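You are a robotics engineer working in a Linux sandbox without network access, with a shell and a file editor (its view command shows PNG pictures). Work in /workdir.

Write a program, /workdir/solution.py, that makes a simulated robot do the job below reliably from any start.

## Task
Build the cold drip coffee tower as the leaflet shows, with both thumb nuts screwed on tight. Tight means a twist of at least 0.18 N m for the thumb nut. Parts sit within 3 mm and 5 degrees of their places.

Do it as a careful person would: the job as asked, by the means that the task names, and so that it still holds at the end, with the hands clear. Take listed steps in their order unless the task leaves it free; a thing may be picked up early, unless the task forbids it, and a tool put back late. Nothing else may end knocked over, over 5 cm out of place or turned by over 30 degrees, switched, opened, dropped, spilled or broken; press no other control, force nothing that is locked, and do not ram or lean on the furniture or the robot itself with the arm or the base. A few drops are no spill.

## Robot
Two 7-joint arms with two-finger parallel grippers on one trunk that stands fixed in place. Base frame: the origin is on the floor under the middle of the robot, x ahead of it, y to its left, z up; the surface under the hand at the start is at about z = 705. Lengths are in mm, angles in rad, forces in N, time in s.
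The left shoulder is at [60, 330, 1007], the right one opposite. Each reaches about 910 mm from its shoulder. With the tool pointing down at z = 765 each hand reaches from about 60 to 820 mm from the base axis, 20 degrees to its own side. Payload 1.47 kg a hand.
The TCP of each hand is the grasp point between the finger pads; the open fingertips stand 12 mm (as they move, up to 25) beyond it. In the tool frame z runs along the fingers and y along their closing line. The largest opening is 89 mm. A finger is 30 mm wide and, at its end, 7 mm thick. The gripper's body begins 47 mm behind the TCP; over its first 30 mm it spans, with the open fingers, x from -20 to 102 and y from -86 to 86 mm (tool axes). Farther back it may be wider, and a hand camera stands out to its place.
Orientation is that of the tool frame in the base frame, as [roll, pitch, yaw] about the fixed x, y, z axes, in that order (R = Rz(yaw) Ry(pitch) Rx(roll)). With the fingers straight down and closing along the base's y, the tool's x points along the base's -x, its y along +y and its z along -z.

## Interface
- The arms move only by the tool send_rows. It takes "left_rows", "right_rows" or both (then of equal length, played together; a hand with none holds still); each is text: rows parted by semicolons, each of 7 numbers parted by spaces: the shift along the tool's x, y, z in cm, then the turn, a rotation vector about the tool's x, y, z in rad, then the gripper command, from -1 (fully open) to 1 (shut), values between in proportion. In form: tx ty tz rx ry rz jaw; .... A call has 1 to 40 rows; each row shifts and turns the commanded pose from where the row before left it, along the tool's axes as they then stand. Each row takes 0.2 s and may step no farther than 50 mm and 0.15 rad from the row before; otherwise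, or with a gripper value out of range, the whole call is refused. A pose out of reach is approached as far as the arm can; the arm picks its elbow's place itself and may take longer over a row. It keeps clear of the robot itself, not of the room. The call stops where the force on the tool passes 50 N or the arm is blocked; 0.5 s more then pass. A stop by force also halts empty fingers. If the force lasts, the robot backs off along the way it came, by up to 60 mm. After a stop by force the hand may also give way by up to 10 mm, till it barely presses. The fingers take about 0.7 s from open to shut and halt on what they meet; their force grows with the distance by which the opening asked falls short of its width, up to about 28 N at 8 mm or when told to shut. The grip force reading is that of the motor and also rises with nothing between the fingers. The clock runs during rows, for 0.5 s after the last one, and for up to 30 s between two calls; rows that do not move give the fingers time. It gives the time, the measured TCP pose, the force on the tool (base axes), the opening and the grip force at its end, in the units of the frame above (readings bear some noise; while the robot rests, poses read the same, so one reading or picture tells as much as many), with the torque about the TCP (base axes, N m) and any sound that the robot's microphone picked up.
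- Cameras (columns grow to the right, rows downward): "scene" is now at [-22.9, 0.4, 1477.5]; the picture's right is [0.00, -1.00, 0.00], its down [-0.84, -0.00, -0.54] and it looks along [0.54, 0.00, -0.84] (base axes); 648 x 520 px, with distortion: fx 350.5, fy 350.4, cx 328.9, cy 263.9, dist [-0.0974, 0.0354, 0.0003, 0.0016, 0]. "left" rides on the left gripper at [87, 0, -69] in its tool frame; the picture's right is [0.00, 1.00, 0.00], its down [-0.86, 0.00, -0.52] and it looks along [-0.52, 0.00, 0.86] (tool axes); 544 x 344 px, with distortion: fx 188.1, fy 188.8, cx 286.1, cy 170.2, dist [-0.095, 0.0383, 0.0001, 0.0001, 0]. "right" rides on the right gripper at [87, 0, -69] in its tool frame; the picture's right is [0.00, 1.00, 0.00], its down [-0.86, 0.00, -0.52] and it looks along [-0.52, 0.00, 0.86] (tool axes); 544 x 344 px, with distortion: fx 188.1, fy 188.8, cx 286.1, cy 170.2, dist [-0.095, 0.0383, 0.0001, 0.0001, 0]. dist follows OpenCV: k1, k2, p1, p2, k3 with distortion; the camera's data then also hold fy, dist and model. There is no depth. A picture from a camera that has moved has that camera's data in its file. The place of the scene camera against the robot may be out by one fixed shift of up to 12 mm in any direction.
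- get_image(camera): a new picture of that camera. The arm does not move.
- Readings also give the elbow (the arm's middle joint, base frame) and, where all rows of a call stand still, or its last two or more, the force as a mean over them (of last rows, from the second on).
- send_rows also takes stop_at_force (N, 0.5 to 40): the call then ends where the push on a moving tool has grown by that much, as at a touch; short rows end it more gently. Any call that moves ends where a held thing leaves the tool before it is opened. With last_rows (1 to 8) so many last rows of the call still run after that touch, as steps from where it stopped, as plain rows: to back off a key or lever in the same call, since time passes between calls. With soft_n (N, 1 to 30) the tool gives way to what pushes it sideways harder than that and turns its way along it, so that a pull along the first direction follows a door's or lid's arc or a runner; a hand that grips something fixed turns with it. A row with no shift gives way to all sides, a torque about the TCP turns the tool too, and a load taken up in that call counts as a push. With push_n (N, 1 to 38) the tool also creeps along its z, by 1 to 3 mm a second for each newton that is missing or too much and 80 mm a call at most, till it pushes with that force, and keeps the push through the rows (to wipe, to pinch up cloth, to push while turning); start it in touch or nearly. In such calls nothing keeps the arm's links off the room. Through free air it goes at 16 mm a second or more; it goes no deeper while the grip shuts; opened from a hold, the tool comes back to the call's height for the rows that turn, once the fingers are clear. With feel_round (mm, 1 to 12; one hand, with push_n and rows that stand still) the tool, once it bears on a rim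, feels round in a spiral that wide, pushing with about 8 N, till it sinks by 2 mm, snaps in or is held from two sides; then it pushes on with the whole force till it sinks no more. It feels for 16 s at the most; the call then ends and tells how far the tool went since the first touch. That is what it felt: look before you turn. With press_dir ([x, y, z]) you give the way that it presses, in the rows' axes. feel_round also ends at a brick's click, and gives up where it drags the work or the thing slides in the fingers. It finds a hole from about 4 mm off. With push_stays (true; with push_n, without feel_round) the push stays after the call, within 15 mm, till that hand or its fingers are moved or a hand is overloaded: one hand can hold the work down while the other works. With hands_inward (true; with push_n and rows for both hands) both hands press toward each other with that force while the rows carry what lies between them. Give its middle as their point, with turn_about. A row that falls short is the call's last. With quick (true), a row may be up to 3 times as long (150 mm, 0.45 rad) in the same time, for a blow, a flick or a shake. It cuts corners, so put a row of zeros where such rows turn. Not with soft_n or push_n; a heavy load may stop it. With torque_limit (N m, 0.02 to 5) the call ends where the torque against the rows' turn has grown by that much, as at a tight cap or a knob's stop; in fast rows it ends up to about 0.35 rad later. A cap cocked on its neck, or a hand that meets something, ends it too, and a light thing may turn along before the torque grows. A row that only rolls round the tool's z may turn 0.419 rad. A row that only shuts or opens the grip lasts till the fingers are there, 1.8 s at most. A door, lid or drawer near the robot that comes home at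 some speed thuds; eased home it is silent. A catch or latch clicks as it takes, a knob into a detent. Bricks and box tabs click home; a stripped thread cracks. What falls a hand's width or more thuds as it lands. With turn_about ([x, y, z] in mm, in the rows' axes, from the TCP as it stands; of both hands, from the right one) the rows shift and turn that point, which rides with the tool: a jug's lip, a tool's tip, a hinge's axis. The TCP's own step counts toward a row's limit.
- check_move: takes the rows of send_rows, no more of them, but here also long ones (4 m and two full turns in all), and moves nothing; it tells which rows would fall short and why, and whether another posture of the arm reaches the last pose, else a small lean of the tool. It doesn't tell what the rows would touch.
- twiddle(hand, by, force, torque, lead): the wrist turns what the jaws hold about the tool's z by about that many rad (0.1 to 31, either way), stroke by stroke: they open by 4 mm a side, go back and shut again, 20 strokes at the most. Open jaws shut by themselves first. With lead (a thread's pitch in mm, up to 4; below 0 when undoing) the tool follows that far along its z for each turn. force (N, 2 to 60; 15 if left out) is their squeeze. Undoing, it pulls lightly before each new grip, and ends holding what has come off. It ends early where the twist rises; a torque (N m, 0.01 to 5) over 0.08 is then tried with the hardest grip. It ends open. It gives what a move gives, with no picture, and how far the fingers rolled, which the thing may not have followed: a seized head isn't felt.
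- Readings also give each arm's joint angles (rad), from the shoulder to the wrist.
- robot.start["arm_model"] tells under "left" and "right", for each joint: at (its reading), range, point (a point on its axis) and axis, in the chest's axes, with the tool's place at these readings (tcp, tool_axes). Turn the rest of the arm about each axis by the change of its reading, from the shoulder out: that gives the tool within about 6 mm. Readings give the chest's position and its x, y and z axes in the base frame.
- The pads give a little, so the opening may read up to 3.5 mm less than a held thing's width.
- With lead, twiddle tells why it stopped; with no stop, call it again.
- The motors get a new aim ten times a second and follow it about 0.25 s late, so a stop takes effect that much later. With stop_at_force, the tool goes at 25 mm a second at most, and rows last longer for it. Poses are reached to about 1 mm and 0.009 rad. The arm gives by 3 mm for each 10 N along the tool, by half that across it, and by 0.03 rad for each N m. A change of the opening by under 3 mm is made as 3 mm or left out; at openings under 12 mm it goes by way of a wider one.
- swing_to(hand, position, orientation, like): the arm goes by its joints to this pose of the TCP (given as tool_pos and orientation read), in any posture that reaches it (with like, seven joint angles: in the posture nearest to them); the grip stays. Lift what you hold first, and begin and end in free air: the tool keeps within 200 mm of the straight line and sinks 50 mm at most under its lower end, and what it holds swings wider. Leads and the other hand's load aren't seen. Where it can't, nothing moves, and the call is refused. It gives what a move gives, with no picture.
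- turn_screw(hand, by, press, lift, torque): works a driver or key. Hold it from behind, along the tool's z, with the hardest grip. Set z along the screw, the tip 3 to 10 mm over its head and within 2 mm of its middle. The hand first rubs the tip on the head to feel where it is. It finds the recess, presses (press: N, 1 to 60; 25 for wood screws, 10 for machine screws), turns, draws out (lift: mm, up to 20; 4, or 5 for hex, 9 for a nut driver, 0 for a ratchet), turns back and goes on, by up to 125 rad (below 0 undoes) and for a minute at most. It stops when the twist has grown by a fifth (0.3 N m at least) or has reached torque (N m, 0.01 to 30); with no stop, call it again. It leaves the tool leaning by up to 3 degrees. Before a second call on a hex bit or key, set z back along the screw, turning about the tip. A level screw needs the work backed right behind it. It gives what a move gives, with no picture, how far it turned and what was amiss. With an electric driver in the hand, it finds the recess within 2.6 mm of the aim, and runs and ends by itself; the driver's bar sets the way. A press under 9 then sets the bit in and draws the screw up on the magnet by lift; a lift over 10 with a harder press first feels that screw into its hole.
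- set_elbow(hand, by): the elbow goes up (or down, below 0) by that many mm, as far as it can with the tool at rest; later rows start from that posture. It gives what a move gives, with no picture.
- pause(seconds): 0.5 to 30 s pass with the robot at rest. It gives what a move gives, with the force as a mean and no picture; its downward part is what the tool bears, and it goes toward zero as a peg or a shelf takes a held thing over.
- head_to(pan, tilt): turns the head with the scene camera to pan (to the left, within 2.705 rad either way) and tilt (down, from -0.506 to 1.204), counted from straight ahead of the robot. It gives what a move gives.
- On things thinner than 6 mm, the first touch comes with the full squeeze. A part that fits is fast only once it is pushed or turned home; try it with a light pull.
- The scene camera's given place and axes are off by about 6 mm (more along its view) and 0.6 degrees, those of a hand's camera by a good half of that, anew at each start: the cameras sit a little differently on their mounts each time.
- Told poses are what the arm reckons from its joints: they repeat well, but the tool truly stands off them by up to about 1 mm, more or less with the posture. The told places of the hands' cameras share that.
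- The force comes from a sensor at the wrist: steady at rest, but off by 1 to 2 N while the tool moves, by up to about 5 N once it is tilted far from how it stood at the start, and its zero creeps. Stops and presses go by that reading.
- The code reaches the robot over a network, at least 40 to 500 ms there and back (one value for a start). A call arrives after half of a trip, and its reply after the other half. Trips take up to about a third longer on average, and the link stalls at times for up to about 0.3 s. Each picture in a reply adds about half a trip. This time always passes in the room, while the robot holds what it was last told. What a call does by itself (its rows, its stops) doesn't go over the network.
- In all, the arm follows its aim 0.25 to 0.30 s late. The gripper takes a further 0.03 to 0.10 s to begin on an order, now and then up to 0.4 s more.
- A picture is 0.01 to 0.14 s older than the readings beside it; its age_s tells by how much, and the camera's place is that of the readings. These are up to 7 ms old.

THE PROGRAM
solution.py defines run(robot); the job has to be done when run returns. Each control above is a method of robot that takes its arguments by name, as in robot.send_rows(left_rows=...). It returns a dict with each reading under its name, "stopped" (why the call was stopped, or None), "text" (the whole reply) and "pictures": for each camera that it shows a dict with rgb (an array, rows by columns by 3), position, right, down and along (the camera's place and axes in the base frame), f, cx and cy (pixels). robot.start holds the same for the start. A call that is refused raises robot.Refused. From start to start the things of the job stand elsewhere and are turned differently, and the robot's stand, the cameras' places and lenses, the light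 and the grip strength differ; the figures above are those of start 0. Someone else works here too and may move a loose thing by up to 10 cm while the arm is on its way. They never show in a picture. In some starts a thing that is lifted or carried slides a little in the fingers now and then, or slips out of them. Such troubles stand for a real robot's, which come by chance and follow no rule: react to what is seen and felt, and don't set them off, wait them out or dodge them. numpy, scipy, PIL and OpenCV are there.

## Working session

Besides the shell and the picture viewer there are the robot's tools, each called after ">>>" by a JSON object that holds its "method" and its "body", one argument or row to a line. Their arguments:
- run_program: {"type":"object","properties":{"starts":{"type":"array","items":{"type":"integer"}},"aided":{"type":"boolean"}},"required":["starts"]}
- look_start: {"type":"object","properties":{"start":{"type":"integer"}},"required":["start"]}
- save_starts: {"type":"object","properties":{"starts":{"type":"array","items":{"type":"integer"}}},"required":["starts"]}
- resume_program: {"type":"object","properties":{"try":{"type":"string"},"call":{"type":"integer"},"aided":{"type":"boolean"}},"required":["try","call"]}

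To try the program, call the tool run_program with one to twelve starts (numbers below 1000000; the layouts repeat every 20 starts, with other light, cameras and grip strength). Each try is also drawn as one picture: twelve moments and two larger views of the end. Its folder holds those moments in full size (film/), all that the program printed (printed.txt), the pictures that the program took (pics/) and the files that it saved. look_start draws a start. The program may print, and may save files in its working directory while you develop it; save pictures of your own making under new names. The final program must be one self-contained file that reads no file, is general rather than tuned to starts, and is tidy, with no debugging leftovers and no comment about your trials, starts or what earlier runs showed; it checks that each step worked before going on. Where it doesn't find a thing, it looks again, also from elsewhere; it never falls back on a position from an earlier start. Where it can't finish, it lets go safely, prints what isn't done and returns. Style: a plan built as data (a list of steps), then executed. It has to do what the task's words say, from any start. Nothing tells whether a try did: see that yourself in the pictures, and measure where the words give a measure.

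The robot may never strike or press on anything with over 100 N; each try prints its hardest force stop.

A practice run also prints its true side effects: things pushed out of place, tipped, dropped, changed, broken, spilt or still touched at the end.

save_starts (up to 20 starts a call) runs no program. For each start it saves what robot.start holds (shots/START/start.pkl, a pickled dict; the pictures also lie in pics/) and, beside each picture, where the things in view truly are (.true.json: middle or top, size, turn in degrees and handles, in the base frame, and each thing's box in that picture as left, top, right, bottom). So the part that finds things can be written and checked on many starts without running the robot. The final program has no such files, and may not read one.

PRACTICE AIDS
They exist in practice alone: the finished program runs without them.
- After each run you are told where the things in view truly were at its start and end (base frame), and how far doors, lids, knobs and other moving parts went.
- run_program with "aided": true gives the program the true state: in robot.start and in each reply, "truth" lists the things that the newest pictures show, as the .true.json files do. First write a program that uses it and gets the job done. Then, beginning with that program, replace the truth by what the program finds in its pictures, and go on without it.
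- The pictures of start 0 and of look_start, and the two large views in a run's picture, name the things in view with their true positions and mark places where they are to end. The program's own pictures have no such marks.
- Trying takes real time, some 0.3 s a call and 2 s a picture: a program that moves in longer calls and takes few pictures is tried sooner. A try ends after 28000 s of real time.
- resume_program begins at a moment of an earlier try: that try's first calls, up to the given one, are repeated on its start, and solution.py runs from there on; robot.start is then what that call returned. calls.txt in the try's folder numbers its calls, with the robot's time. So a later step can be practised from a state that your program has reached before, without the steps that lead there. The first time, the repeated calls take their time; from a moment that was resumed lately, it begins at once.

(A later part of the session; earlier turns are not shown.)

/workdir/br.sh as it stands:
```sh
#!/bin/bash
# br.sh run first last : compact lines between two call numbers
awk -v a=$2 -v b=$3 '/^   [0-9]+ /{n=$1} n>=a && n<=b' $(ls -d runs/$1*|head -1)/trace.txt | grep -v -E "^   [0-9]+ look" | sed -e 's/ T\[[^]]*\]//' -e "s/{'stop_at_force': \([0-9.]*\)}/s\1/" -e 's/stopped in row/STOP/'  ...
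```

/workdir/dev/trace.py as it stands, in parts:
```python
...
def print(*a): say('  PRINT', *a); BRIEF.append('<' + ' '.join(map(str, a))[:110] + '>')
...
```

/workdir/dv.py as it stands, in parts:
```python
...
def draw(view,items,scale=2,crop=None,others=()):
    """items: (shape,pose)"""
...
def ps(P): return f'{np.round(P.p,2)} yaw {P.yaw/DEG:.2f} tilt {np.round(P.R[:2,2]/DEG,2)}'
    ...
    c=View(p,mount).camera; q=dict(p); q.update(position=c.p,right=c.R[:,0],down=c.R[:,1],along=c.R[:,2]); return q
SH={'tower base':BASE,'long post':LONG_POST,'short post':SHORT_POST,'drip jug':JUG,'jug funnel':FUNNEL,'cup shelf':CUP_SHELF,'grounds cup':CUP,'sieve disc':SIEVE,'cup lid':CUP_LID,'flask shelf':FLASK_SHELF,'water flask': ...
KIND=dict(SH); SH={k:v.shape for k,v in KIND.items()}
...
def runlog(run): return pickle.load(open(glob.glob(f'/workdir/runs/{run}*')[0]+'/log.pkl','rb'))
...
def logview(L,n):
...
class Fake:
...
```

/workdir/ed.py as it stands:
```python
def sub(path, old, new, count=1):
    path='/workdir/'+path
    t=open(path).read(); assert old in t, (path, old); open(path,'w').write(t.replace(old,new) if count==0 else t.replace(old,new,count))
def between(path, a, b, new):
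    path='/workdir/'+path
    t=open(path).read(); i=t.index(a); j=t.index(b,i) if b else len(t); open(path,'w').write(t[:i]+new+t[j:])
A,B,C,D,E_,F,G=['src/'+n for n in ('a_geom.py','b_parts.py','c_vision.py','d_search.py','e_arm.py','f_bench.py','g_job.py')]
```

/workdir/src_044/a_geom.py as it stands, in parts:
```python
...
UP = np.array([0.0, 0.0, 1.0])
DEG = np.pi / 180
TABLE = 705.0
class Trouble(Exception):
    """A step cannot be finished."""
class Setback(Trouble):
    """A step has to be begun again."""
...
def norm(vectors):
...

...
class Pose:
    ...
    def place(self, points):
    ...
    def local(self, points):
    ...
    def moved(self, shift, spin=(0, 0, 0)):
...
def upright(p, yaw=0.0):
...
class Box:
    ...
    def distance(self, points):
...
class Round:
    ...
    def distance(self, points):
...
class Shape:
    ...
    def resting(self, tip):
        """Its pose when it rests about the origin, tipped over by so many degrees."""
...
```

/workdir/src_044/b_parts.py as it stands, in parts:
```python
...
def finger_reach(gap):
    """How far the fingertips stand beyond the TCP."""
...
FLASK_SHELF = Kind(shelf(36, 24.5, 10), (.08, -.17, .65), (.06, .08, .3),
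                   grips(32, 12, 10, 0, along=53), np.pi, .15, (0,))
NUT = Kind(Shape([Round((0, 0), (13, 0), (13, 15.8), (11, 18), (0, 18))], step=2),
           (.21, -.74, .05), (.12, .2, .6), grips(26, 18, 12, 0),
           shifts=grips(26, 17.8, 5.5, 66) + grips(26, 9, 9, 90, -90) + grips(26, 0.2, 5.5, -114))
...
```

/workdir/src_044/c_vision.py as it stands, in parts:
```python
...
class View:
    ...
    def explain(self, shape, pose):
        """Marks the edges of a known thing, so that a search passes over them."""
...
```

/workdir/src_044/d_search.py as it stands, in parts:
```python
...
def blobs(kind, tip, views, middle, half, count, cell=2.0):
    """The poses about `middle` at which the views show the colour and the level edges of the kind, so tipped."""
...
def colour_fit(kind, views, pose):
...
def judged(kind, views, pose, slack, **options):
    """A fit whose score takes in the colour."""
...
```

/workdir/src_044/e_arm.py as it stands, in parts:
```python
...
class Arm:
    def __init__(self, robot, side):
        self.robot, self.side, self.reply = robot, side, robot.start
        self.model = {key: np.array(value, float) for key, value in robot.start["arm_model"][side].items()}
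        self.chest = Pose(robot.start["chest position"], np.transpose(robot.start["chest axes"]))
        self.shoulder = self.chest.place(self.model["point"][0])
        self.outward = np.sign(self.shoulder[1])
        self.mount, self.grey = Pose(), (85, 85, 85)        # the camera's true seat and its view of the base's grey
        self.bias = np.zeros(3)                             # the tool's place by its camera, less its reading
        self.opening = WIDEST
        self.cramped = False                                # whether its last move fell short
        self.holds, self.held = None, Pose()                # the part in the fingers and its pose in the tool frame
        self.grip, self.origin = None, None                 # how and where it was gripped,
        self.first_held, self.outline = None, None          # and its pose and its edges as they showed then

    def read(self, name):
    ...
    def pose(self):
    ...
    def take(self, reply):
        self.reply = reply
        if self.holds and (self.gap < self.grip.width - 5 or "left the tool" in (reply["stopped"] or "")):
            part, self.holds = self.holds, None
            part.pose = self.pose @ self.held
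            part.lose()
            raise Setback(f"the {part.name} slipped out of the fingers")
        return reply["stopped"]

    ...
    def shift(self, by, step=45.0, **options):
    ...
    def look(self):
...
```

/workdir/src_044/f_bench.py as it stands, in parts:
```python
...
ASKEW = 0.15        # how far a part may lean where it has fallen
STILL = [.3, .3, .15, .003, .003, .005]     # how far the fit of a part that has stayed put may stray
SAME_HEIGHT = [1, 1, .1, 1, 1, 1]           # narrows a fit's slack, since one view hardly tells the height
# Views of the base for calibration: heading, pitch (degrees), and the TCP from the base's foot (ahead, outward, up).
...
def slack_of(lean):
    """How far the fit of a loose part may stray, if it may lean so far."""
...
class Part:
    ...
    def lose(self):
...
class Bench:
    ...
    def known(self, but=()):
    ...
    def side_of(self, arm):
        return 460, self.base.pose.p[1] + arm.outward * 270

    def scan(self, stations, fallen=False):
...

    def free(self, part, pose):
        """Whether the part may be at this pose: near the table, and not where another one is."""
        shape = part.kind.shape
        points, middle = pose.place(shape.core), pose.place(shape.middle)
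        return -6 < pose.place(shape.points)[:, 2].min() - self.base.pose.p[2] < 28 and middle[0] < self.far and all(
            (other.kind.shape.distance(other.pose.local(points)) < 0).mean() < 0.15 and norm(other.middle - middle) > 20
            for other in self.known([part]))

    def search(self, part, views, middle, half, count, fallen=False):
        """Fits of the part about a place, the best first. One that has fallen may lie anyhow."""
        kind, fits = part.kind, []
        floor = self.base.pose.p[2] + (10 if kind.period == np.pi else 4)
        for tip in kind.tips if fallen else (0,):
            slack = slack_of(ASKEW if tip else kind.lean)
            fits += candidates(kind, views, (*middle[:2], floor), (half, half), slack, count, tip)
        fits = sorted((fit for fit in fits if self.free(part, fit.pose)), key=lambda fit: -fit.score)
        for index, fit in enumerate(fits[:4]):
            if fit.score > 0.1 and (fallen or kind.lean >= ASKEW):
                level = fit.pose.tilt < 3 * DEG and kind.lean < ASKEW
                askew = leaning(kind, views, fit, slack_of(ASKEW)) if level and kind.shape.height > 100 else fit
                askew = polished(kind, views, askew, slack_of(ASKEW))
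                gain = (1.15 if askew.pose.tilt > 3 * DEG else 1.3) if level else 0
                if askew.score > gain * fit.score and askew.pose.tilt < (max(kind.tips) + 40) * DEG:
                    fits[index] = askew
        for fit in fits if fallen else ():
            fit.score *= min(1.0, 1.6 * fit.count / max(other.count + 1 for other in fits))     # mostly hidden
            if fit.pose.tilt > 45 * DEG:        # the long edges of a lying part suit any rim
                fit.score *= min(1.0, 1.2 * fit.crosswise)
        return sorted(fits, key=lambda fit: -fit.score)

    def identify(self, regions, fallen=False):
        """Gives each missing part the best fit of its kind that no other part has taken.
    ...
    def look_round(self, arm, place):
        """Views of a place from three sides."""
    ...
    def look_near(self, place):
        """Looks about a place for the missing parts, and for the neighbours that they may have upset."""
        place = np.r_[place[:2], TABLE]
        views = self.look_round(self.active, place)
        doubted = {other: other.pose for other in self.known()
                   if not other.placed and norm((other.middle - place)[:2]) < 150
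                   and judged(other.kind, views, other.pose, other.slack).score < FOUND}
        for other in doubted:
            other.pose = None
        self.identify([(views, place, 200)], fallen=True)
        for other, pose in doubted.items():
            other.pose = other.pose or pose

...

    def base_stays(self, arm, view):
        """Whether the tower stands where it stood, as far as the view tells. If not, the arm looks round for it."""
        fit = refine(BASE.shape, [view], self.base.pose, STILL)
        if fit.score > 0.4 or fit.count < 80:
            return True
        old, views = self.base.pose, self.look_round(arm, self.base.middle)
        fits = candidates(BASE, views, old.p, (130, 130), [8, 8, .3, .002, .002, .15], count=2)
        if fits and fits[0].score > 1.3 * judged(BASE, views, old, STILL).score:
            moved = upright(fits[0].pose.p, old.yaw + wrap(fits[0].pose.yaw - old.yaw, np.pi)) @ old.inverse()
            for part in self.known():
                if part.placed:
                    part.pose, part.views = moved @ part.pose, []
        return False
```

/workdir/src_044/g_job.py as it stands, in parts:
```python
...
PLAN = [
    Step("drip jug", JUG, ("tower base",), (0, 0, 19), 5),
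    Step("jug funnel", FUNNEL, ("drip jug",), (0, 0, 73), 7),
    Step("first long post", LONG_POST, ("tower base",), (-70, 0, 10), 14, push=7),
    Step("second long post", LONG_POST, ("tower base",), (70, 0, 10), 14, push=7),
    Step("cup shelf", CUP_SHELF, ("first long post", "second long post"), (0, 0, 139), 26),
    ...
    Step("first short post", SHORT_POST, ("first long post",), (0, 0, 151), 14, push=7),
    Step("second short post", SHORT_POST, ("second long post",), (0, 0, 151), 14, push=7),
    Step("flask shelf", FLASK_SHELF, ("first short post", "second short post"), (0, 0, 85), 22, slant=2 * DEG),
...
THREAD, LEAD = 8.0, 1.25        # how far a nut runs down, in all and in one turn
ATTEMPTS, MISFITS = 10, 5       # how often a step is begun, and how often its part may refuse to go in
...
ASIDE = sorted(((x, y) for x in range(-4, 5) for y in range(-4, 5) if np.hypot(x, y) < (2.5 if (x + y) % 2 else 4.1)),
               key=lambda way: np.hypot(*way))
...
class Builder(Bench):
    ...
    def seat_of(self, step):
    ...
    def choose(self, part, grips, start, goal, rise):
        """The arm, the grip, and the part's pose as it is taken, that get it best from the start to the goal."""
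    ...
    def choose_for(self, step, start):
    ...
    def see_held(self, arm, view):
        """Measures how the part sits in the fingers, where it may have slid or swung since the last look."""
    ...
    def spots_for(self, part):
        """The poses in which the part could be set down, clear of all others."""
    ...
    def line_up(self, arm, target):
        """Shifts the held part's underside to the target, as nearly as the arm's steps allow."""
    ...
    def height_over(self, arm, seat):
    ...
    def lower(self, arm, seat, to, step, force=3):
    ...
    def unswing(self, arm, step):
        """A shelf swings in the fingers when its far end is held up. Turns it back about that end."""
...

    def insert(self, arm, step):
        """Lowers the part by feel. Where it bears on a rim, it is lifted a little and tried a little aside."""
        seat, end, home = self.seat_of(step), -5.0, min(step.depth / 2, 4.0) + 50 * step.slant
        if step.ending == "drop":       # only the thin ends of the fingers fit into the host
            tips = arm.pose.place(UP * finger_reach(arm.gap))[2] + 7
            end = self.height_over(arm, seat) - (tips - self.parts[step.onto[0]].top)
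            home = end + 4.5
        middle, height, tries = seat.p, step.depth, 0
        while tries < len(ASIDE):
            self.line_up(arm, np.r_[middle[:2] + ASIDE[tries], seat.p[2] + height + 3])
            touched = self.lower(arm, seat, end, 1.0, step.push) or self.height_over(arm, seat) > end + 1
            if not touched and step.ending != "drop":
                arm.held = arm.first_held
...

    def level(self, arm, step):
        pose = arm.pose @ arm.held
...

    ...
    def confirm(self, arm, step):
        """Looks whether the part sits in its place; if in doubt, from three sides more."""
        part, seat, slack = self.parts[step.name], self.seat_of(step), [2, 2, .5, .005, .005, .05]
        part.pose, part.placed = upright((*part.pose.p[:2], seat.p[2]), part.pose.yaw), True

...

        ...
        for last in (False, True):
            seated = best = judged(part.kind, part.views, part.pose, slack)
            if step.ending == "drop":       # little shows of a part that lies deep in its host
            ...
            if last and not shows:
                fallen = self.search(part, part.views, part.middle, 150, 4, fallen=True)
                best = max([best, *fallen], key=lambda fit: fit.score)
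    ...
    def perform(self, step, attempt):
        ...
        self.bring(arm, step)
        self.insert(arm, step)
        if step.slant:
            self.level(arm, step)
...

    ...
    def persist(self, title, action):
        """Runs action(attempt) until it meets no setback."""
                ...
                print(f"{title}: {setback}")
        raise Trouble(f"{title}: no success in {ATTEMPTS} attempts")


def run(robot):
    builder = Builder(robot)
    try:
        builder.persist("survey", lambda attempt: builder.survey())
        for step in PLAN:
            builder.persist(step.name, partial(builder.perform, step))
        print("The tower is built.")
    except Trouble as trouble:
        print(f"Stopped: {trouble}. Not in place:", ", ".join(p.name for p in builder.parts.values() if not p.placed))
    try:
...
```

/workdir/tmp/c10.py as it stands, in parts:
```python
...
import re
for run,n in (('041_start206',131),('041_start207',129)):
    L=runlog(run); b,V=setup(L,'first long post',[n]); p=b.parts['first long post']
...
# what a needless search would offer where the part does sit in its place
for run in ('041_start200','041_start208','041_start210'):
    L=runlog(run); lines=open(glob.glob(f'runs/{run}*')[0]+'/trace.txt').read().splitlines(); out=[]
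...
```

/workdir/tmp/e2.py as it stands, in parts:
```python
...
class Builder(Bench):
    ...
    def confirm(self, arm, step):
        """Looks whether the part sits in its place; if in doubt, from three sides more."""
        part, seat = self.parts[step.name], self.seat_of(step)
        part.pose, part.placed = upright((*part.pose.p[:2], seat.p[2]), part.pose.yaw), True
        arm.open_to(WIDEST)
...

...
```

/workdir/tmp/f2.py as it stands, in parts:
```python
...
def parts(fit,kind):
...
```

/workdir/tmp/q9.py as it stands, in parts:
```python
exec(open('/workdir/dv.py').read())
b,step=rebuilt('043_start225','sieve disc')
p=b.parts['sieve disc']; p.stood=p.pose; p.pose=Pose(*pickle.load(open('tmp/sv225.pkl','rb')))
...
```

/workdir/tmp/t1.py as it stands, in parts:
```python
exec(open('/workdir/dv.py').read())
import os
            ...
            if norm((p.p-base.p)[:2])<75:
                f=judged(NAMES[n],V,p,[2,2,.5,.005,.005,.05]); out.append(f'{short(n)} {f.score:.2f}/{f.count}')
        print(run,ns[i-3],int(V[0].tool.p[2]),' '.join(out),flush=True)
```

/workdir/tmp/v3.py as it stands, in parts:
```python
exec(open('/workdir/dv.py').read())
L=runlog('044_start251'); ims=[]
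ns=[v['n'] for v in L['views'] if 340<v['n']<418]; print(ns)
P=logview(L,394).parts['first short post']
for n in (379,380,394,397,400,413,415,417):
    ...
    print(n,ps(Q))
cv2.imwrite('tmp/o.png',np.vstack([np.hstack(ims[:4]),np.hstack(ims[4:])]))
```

```bash
cd /workdir && ./br.sh 044_start241 498 517; ./br.sh 036_start143 862 875;  ./br.sh 036_start143 966 981
```

```text
 499 send r [ 357.3 -325.5 763.2] F[0.5 0. 0. ] gap 25.9 j6 0.4 el 1303 
 500 send r [ 358.2 -324.9 1005.8] F[ 0.6 -0.1 0.2] gap 25.9 j6 1.3 el 1273 
 501 send r [ 401.1 67.8 1046.2] F[0.6 0.1 0.1] gap 25.9 j6 1.4 el 1289 
 held d is [ 399.7 66.6 1016.2] y26.3 t[ 0.2 -0.2] 0.69 0.7 true None
 seat d [ 0.1 -0.1 0.1] [461.7 97.3 961.7] y86.8 t[0. 0.] 
 503 send r [ 463.5 97.8 1045.9] F[0.7 0.2 0. ] gap 25.9 j6 1.4 el 1256 
 504 send r [ 463.1 98.3 1022.5] F[0.5 0. 0.3] gap 25.9 j6 1.4 el 1257 s6 
 held d is [461.6 97.5 992.4] y26.8 t[-0.2 0.1] 0.74 0.75 true None
 seat d [ 0.1 -0.1 -0. ] [461.8 97.2 961.7] y87.3 t[0. 0.] 
 506 send r [ 464.2 97.2 1022.3] F[0.3 0.1 0.1] gap 25.9 j6 1.4 el 1257 
 507 send r [ 464. 97.9 1009.4] F[ 0.6 -0.1 0.2] gap 25.9 j6 1.3 el 1257 s6 
 held d is [462.4 96.9 979.4] y26.3 t[-0.1 0.1] 0.73 0.73 true None
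 seat d [ 0.1 0. -0. ] [461.9 97.2 961.6] y87.2 t[0. 0.] 
 509 send r [ 462.8 97.5 1004.4] F[ 0.2 -0.2 0.3] gap 25.9 j6 1.3 el 1257 s3 
 510 send r [ 464. 98.8 1005. ] F[ 0.1 -0.2 0.3] gap 25.9 j6 1.3 el 1256 s3 
 lined up, off [0.6 0.6 0.3]
 511 send r [ 464.2 99.3 1002.5] F[ 0.5 -0.2 1.3] gap 25.9 j6 1.3 el 1256 s3.0 STOP 6 (right hand): the force on the tool changed by as much
 lowered to 10.8 for -5.0 STOP
 512 send r [ 464.2 99. 1002.5] F[0.6 0. 0.5] gap 25.9 j6 1.3 el 1257 {'torque_limit': 0.08} 
 513 send r [ 464.3 99. 1002.5] F[0.6 0.1 0.8] gap 34.1 j6 1.3 el 1257 
 TEXT heard: thud
 514 send r [ 463.5 99.3 1001.8] F[0.7 0. 0.6] gap 34.1 j6 1.3 el 1255 
 515 send r [ 463.4 97.6 1000.1] F[0.8 0. 0.4] gap 34.1 j6 1.3 el 1254 
 516 send r [ 463.1 97.8 1000.8] F[0.7 0. 0.6] gap 0.0 j6 1.3 el 1255 
 PRINT second thumb nut: the second thumb nut slipped out of the fingers
 find_again second thumb nut [462.1 97.8 979.1]
 517 send r [ 463.1 97.8 1000.8] F[0.6 0.1 0.6] gap 41.5 j6 1.3 el 1255 
 862 send r [ 505.2 -210.1 1046.8] F[-0.2 0.5 0.8] gap 25.8 j6 1.3 el 1303 
 863 send r [ 504.7 -210.1 1024.1] F[-0.1 0.5 0.3] gap 25.8 j6 1.3 el 1302 s6 
 held d is [ 504.2 -210.9 992.9] y9.1 t[0.2 0.1] 0.76 0.81 true [-0.2 0.9 -0.9] 180
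 seat d [-0.3 1.3 -0. ] [ 503.9 -210.1 962. ] y9.9 t[0. 0.] 
 865 send r [ 504.7 -210.1 1024.2] F[-0.1 0.5 0.3] gap 25.8 j6 1.3 el 1302 
 866 send r [ 504.6 -209.1 1010.6] F[-0.2 0.5 0.6] gap 25.8 j6 1.2 el 1302 s6 
 held d is [ 504.2 -210.1 979.7] y9.1 t[0.2 0.1] 0.77 0.81 true [-0.2 1.1 -0.7] 180
 seat d [-1.2 0.1 0.1] [ 502.7 -210. 962. ] y9.3 t[0. 0.] 
 868 send r [ 503.2 -209. 1005.8] F[-0.1 0.3 0.6] gap 25.8 j6 1.2 el 1302 s3 
 lined up, off [ 0.1 -0.1 -0.2]
 869 send r [ 504. -208.8 1005. ] F[-0.3 0.5 1.4] gap 25.8 j6 1.2 el 1302 s3.0 STOP 5 (right hand): the force on the tool changed by as much
 lowered to 12.0 for -5.0 STOP
 870 send r [ 504.2 -209.1 1005.1] F[0.1 0.2 1.3] gap 25.8 j6 1.2 el 1302 {'torque_limit': 0.08} 
 871 send r [ 504.2 -209.1 1005.1] F[-0.1 0.2 1. ] gap 33.7 j6 1.2 el 1302 
 872 send r [ 503.9 -209. 1005.1] F[-0.2 0.5 1.2] gap 33.7 j6 1.2 el 1302 
 TEXT heard: thud
 873 send r [ 502.4 -209. 999.8] F[-0.2 0.5 1.2] gap 33.7 j6 1.2 el 1302 
 874 send r [ 502.4 -209. 999.9] F[-0.3 0.7 1.2] gap 0.0 j6 1.2 el 1302 
 PRINT first thumb nut: the first thumb nut slipped out of the fingers
 find_again first thumb nut [ 503. -209.8 978.3]
 875 send r [ 502.4 -209. 999.9] F[-0.2 0.6 1.2] gap 41.5 j6 1.2 el 1302 
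 966 send r [ 480. -71.3 1021.5] F[-0.3 0.5 0.5] gap 25.8 j6 1.3 el 1297 
 967 send r [ 480.1 -71.4 1010.5] F[-0.2 0.4 0.5] gap 25.8 j6 1.2 el 1297 s6 
 held d is [480.7 -72.1 980. ] y24.0 t[ 0. -0.] 0.57 0.6 true [ 0.3 1.1 -0. ] 180
 seat d [-0.2 0.2 -0. ] [480.4 -72.4 961.9] y98.4 t[0. 0.] 
 969 send r [ 480.2 -71.4 1005.6] F[-0.2 0.3 0.3] gap 25.8 j6 1.2 el 1296 s3 
 lined up, off [0.3 0.3 0.3]
 970 send r [ 480.6 -71.3 1003.5] F[-0.3 0.2 1.3] gap 25.8 j6 1.2 el 1296 s3.0 STOP 5 (right hand): the force on the tool changed by as much
 lowered to 11.2 for -5.0 STOP
 971 send r [ 480.2 -71.5 1003.5] F[-0.3 0.4 0.9] gap 25.8 j6 1.2 el 1296 {'torque_limit': 0.08} 
 972 send r [ 480.2 -71.5 1003.5] F[-0.3 0.5 1. ] gap 34.0 j6 1.2 el 1296 
 973 send r [ 480.1 -71.5 1003.5] F[0.1 0.7 0.9] gap 34.0 j6 1.2 el 1296 
 974 send r [ 479.9 -71.4 1000.3] F[-0.2 0.5 1. ] gap 34.0 j6 1.2 el 1296 
 975 send r [ 480. -71.4 1000.4] F[-0.2 0.6 1.2] gap 25.8 j6 1.2 el 1296 
 976 send r [ 480.6 -71.1 1000.7] F[-0.2 0.5 1. ] gap 25.8 j6 1.2 el 1296 {'torque_limit': 0.08} 
 977 send r [ 480.5 -71.1 1000.7] F[-0.1 0.6 1. ] gap 34.0 j6 1.2 el 1296 
 978 send r [ 480.2 -71.4 1000.8] F[-0.1 0.5 1. ] gap 34.0 j6 1.2 el 1296 
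 TEXT heard: thud | stops so far: 5, the hardest at 62 N
 979 send r [480.7 -71.4 999.4] F[-0.1 0.7 0.9] gap 34.0 j6 1.2 el 1296 
 980 send r [480.7 -71.4 999.3] F[-0.2 0.6 1. ] gap 0.0 j6 1.2 el 1296 
 PRINT second thumb nut: the second thumb nut slipped out of the fingers
 find_again second thumb nut [481.2 -72.3 977.7]
 981 send r [480.7 -71.4 999.3] F[-0.3 0.6 0.9] gap 42.5 j6 1.2 el 1296 
```

```bash
cd /workdir && cat > tmp/e60.py <<'EOF'
import sys; sys.path.insert(0,'/workdir')
from ed import *
# sounds
sub(E_,'''        self.cramped = False                                # whether its last move fell short
''','''        self.cramped = False                                # whether its last move fell short
        self.alarmed = False                                # whether something was heard to fall as it moved
''')
sub(E_,'''        self.reply = reply
        if self.holds and (''','''        self.reply = reply
        self.alarmed |= "thud" in reply["text"]
        if self.holds and (''')
# floors
sub(F,'''        return 460, self.base.pose.p[1] + arm.outward * 270
''','''        return np.array([460, self.base.pose.p[1] + arm.outward * 270, TABLE])
''')
between(F,'    def free(self, part, pose):','        for tip in kind.tips if fallen else (0,):','''    def floor_under(self, place):
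        """The height of the tower's top shelf if the place is over it, else of the table."""
        shelves = [part.top for part in self.known() if part.kind is FLASK_SHELF and part.placed
                   and part.top < place[2] + 6 and norm((place - part.middle)[:2]) < part.kind.shape.reach]
        return max([self.base.pose.p[2], *shelves])

    def free(self, part, pose):
        """Whether the part may be at this pose: near the floor under it, and not where another one is."""
        shape = part.kind.shape
        points, middle = pose.place(shape.core), pose.place(shape.middle)
        aloft = pose.place(shape.points)[:, 2].min() - self.floor_under(middle)
        return -6 < aloft < 28 and middle[0] < self.far and all(
            (other.kind.shape.distance(other.pose.local(points)) < 0).mean() < 0.15 and norm(other.middle - middle) > 20
            for other in self.known([part]))

    def search(self, part, views, middle, half, count, fallen=False):
        """Fits of the part on the floor about a place, the best first. One that has fallen may lie anyhow."""
        kind, fits = part.kind, []
        floor = self.floor_under(middle) + (10 if kind.period == np.pi else 4)
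''')
sub(F,'''        place = np.r_[place[:2], TABLE]
        views = self.look_round(self.active, place)
''','''        below = np.r_[place[:2], TABLE]
        views = self.look_round(self.active, below)
''')
sub(F,'''        self.identify([(views, place, 200)], fallen=True)
''','''        on_shelf = [(views, place, 60)] if self.floor_under(place) > self.floor_under(below) else []
        self.identify([(views, below, 200), *on_shelf], fallen=True)
''')
sub(F,'''    def base_stays(self, arm, view):''','''    def inspect(self):
        """After a thud, looks whether a part is gone from the tower."""
        if not any(arm.alarmed for arm in self.arms):
            return
        tower = [part for part in self.known([self.base]) if part.placed]
        views = self.look_round(self.active, np.r_[self.base.pose.p[:2], max(part.top for part in tower)])
        for part in tower:
            fit = judged(part.kind, views, part.pose, SEATED)
            if fit.count > 250 and fit.score < 0.13:
                print(f"the {part.name} is gone from the tower")
                part.lose()
        for arm in self.arms:
            arm.alarmed = False

    def base_stays(self, arm, view):''')
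sub(F,'''SAME_HEIGHT =''','''SEATED = [2, 2, .5, .005, .005, .05]        # and that of a part in its place
SAME_HEIGHT =''')
# job
sub(G,'''        part, seat, slack = self.parts[step.name], self.seat_of(step), [2, 2, .5, .005, .005, .05]
''','''        part, seat = self.parts[step.name], self.seat_of(step)
''')
sub(G,'judged(part.kind, part.views, part.pose, slack)','judged(part.kind, part.views, part.pose, SEATED)')
sub(G,'self.search(part, part.views, part.middle, 150, 4, fallen=True)','self.search(part, part.views, np.r_[part.middle[:2], TABLE], 150, 4, fallen=True)')
between(G,'    def insert(self, arm, step):','    def level(self, arm, step):','''    def land(self, arm, step, place, height, end=-5.0):
        """Lowers the part at this place, from a little over `height`, till it bears. Tells its height over the seat."""
        seat = self.seat_of(step)
        self.line_up(arm, np.r_[place, seat.p[2] + height + 3])
        touched = self.lower(arm, seat, end, 1.0, step.push) or self.height_over(arm, seat) > end + 1
        if not touched and step.ending != "drop":
            arm.held = arm.first_held
            raise Setback(f"the {step.name} met nothing where its place should be")
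        if len(step.onto) > 1:
            self.unswing(arm, step)
        return self.height_over(arm, seat)

    def ease(self, arm, by):
        """Lifts the part off what it bears on, and looks whether it has slid."""
        arm.shift(UP * (by + 3), 3)
        self.see_held(arm, self.look(arm))

    def insert(self, arm, step):
        """Lowers the part by feel. Where it bears on a rim, it is lifted a little and tried a little aside."""
        seat, end, home = self.seat_of(step), -5.0, min(step.depth / 2, 4.0) + 50 * step.slant
        if step.ending == "drop":       # only the thin ends of the fingers fit into the host
            tips = arm.pose.place(UP * finger_reach(arm.gap))[2] + 7
            end = self.height_over(arm, seat) - (tips - self.parts[step.onto[0]].top)
            home = end + 4.5
        middle, height, tries = seat.p, step.depth, 0
        while tries < len(ASIDE):
            reached, tries = self.land(arm, step, middle[:2] + ASIDE[tries], height, end), tries + 1
            if reached < home:
                return
            if reached < height - 3.5:
                middle, height, tries = (arm.pose @ arm.held).p, reached, 1
            if tries >= 9 and reached < np.clip(step.depth / 6, 6.5, step.depth - 3):
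                return      # it is home, but has slid in the fingers
            height = max(height, reached)
            self.ease(arm, height - reached)
        arm.holds.misfits += 1
        raise (Setback if arm.holds.misfits < MISFITS else Trouble)(f"the {step.name} does not go into its place")

    def start_nut(self, arm, step):
        """Sets the nut onto its thread. One that stays on the thread's end is set where it sinks deepest."""
        middle, height, landings = self.seat_of(step).p[:2], step.depth, {}
        for aside in [way for way in ASIDE if sum(way) % 2 == 0 and np.hypot(*way) < 3]:
            landings[aside] = reached = self.land(arm, step, middle + aside, height)
            if reached < THREAD + 1.2:
                return
            height = max(height, reached)
            self.ease(arm, height - reached)
        self.land(arm, step, middle + min(landings, key=landings.get), height)

''')
sub(G,'''        self.insert(arm, step)
''','''        (self.start_nut if step.ending == "screw" else self.insert)(arm, step)
''')
sub(G,'''        raise Trouble(f"{title}: no success in {ATTEMPTS} attempts")
''','''        raise Trouble(f"{title}: no success in {ATTEMPTS} attempts")

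    def work_through(self, plan):
        """Performs the first step whose part is not in its place, until there is none."""
        for _ in range(2 * len(plan)):
            step = next((step for step in plan if not self.parts[step.name].placed), None)
            if not step:
                return
            self.persist(step.name, partial(self.perform, step))
            self.persist("inspection", lambda attempt: self.inspect())
        raise Trouble("parts keep falling off the tower")
''')
sub(G,'''        for step in PLAN:
            builder.persist(step.name, partial(builder.perform, step))
''','''        builder.work_through(PLAN)
''')
EOF
python3 tmp/e60.py && awk 'length>120' src/*.py; python3 tmp/unused.py
cat > tmp/t2.py <<'EOF'
exec(open('/workdir/dv.py').read())
# absent parts judged at their seats
for run,ns,names in (('041_start206',(234,),['grounds cup','first short post','second short post']),('041_start208',(313,),['second short post']),('043_start225',(257,),['cup lid','first short post','second short post']),('044_start251',(413,),['first thumb nut','second thumb nut','water flask']),('044_start241',(471,521),['second thumb nut','water flask']),('041_start211',(487,),['second thumb nut','water flask']),('041_start203',(701,),['flask lid'])):
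    L=runlog(run); alln=[v['n'] for v in L['views']]
    for n in ns:
        i=alln.index(n); V=[logview(L,k) for k in alln[i:i+3]]; b=Builder(Fake(L))
        for k,p in V[-1].parts.items(): b.parts[k].pose=p
        for name in names:
            st=next(s for s in PLAN if s.name==name); f=judged(st.kind,V,b.seat_of(st),SEATED); print(run,n,name,f'{f.score:.2f}/{f.count}')
# the nut on the shelf
L=runlog('044_start251'); V=[logview(L,n) for n in (413,415,417)]; b=Builder(Fake(L))
for k,p in V[0].parts.items(): b.parts[k].pose=p; b.parts[k].placed=bool(norm((p.p-V[0].parts['tower base'].p)[:2])<75)
nut=b.parts['first thumb nut']; place=np.array([579.3,-166.6,979.3]); below=np.r_[place[:2],TABLE]
print(b.floor_under(place),b.floor_under(below))
b.identify([(V,below,200),(V,place,60)],True); print(nut.pose and (nut.middle,nut.pose.tilt/DEG,judged(NUT,V,nut.pose,nut.slack).score))
for f in b.search(nut,V,place,60,4,True)[:5]: print(f'{f.score:.2f}',f.count,f.pose.place(NUT.shape.middle),f.pose.R[:,2])
cv2.imwrite('tmp/o.png',np.hstack([cv2.resize(draw(v,[(NUT.shape,nut.pose)],8,14),(500,500)) for v in V]))
st=next(s for s in PLAN if s.name==nut.name); print('direct',b.choose_for(st,nut.pose))
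for spot in b.spots_for(nut)[:1]:
    c=b.choose(nut,[*NUT.grips,*NUT.shifts],nut.pose,spot,75); print(ps(spot),c and (c[0].side,[*NUT.grips,*NUT.shifts].index(c[1]),ps(c[2]@c[1].tool)))
EOF
python3 tmp/t2.py
```

```text
unused import sys
unused arg _look c
unused arg _done r
unused arg outlines eye
unused arg outlines step
041_start206 234 grounds cup 0.10/678
041_start206 234 first short post 0.06/505
041_start206 234 second short post 0.06/462
041_start208 313 second short post 0.04/492
043_start225 257 cup lid 0.06/379
043_start225 257 first short post 0.07/286
043_start225 257 second short post 0.05/385
044_start251 413 first thumb nut 0.11/294
044_start251 413 second thumb nut 0.04/290
044_start251 413 water flask 0.02/551
044_start241 471 second thumb nut 0.07/294
044_start241 471 water flask 0.03/795
044_start241 521 second thumb nut 0.05/288
044_start241 521 water flask 0.03/574
041_start211 487 second thumb nut 0.06/360
041_start211 487 water flask 0.03/793
041_start203 701 flask lid 0.02/315
963.3733410889013 705.2473935935774
None
0.26 335 [ 567.33 -157.65  973.8 ] [-0.35 -0.02  0.94]
0.25 319 [ 567.99 -157.48  978.15] [0.19 0.98 0.09]
0.24 319 [ 567.45 -160.67  978.48] [-0.04 -1.   -0.  ]
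0.18 316 [ 568.81 -149.72  977.79] [-0.36 -0.92  0.12]
0.13 312 [ 573.16 -170.46  981.03] [1.   0.03 0.  ]Traceback (most recent call last):
  File "/workdir/tmp/t2.py", line 17, in <module>
    cv2.imwrite('tmp/o.png',np.hstack([cv2.resize(draw(v,[(NUT.shape,nut.pose)],8,14),(500,500)) for v in V]))
                                                  ~~~~^^^^^^^^^^^^^^^^^^^^^^^^^^^^^^^
  File "<string>", line 11, in draw
  File "/workdir/src/c_vision.py", line 68, in edges
    points, tangents = shape.edges(pose.local(self.camera.p))
                                   ^^^^^^^^^^
AttributeError: 'NoneType' object has no attribute 'local'
```

View /workdir/tmp/o.png

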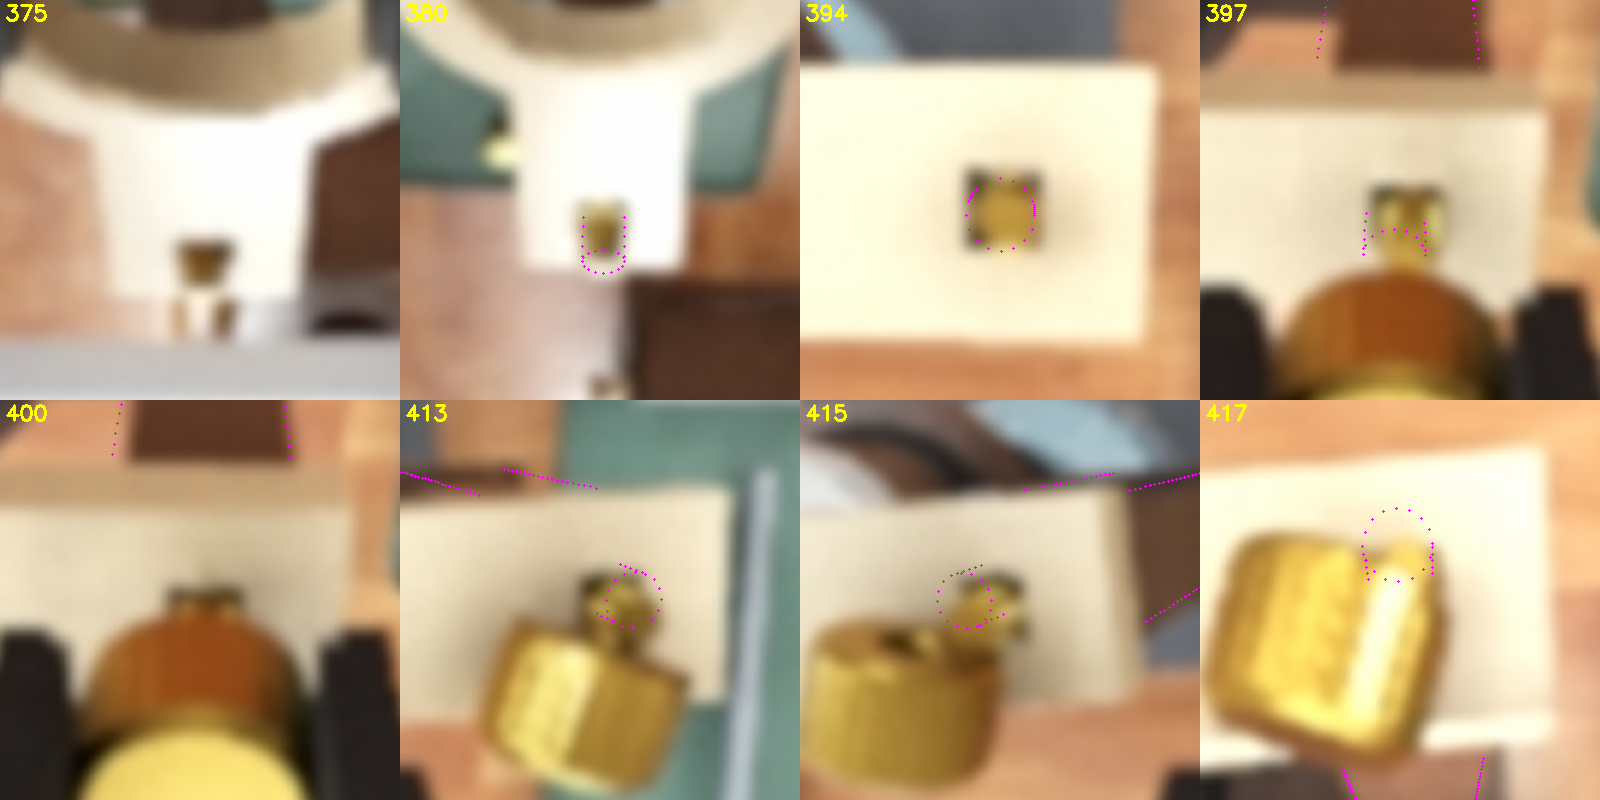

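```bash
cd /workdir && sed -i 's/fit.count > 250 and fit.score < 0.13/fit.count > 250 and fit.score < 0.15/' src/f_bench.py && cat > tmp/t3.py <<'EOF'
exec(open('/workdir/dv.py').read())
L=runlog('044_start251'); V=[logview(L,n) for n in (413,415,417)]; b=Builder(Fake(L))
for k,p in V[0].parts.items(): b.parts[k].pose=p; b.parts[k].placed=bool(norm((p.p-V[0].parts['tower base'].p)[:2])<75)
nut=b.parts['first thumb nut']; place=np.array([579.3,-166.6,979.3]); print(NUT.tips)
R=[]
for yaw in range(0,360,15):
    P=upright((0,0,0),yaw*DEG)@NUT.shape.resting(90); P=P.moved(np.array([567,-158,976.4])-P.place(NUT.shape.middle))
    f=judged(NUT,V,P,slack_of(ASKEW)); R.append(f); print(yaw,f'{f.score:.2f} col {colour_fit(NUT,V,f.pose):.2f} cr {f.crosswise:.2f}',f.count,f.pose.place(NUT.shape.middle),f.pose.R[:,2],b.free(nut,f.pose))
f=max(R,key=lambda f:f.score)
for v in V: [v.explain(q.kind.shape,q.pose) for q in b.known()]
for P in blobs(NUT,90,V,(579,-166,967),(60,60),4): print('blob',P.place(NUT.shape.middle),P.R[:,2])
cv2.imwrite('tmp/o.png',np.hstack([cv2.resize(draw(v,[(NUT.shape,f.pose)],8,14),(500,500)) for v in V]))
EOF
python3 tmp/t3.py
```

```text
(0, 90)
0 0.34 col 0.61 cr 0.86 318 [ 566.54 -158.68  976.48] [ 0.98 -0.19  0.02] True
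15 0.20 col 0.60 cr 0.98 309 [ 567.2  -158.26  975.08] [0.99 0.13 0.01] True
30 0.20 col 0.59 cr 0.94 312 [ 566.78 -159.42  975.93] [ 0.85  0.52 -0.03] True
45 0.21 col 0.56 cr 0.92 311 [ 566.44 -158.22  975.56] [ 0.66  0.74 -0.07] True
60 0.25 col 0.57 cr 0.99 318 [ 567.75 -157.95  976.63] [0.41 0.91 0.04] True
75 0.23 col 0.57 cr 0.93 307 [ 567.14 -158.49  975.61] [ 0.22  0.98 -0.03] True
90 0.24 col 0.57 cr 0.98 307 [ 566.2  -157.76  975.54] [ 0.01  1.   -0.01] True
105 0.22 col 0.58 cr 0.92 312 [ 566.35 -158.92  976.88] [-0.18  0.98 -0.05] True
120 0.21 col 0.58 cr 0.94 291 [ 567.83 -158.67  974.23] [-0.49  0.87 -0.07] True
135 0.23 col 0.59 cr 0.98 314 [ 567.31 -158.28  975.63] [-0.76  0.65  0.02] True
150 0.38 col 0.59 cr 0.84 319 [ 565.7  -158.52  976.64] [-0.95  0.31  0.  ] True
165 0.40 col 0.59 cr 0.87 318 [ 565.73 -158.49  976.82] [-0.97  0.25 -0.02] True
180 0.27 col 0.59 cr 0.90 312 [ 566.47 -158.81  977.39] [-1.    0.07 -0.07] True
195 0.21 col 0.60 cr 0.94 308 [ 567.07 -157.55  976.61] [-0.96 -0.28 -0.08] True
210 0.21 col 0.57 cr 0.97 298 [ 568.09 -158.4   975.84] [-0.91 -0.42 -0.04] True
225 0.22 col 0.56 cr 0.94 314 [ 568.67 -158.83  976.42] [-0.69 -0.72 -0.03] True
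240 0.25 col 0.56 cr 0.96 316 [ 567.84 -158.62  976.77] [-0.39 -0.92  0.02] True
255 0.23 col 0.57 cr 0.95 313 [ 567.46 -158.64  976.23] [-0.34 -0.94  0.02] True
270 0.24 col 0.58 cr 1.02 314 [ 566.03 -159.02  976.1 ] [ 0.02 -1.    0.04] True
285 0.22 col 0.56 cr 0.92 312 [ 566.47 -158.75  976.32] [ 0.22 -0.98  0.03] True
300 0.19 col 0.54 cr 0.92 325 [ 566.61 -157.89  976.4 ] [ 0.48 -0.87 -0.  ] True
315 0.20 col 0.55 cr 0.97 324 [ 567.69 -158.11  976.29] [ 0.72 -0.69  0.03] True
330 0.38 col 0.60 cr 0.82 323 [ 566.13 -158.74  976.59] [ 0.95 -0.31 -0.04] True
345 0.38 col 0.60 cr 0.82 322 [ 566.26 -158.75  976.54] [ 0.96 -0.29 -0.02] True
blob [ 567. -156.  980.] [0. 1. 0.]
blob [ 567. -160.  980.] [-0.26 -0.97  0.  ]
blob [ 527. -166.  980.] [-1.  0.  0.]
blob [ 573. -170.  980.] [1. 0. 0.]
blob [ 569. -144.  980.] [-0.26 -0.97  0.  ]
blob [ 527. -164.  980.] [ 0.97 -0.26  0.  ]
blob [ 571. -172.  980.] [-0.26  0.97  0.  ]
blob [ 573. -142.  980.] [0.26 0.97 0.  ]
```

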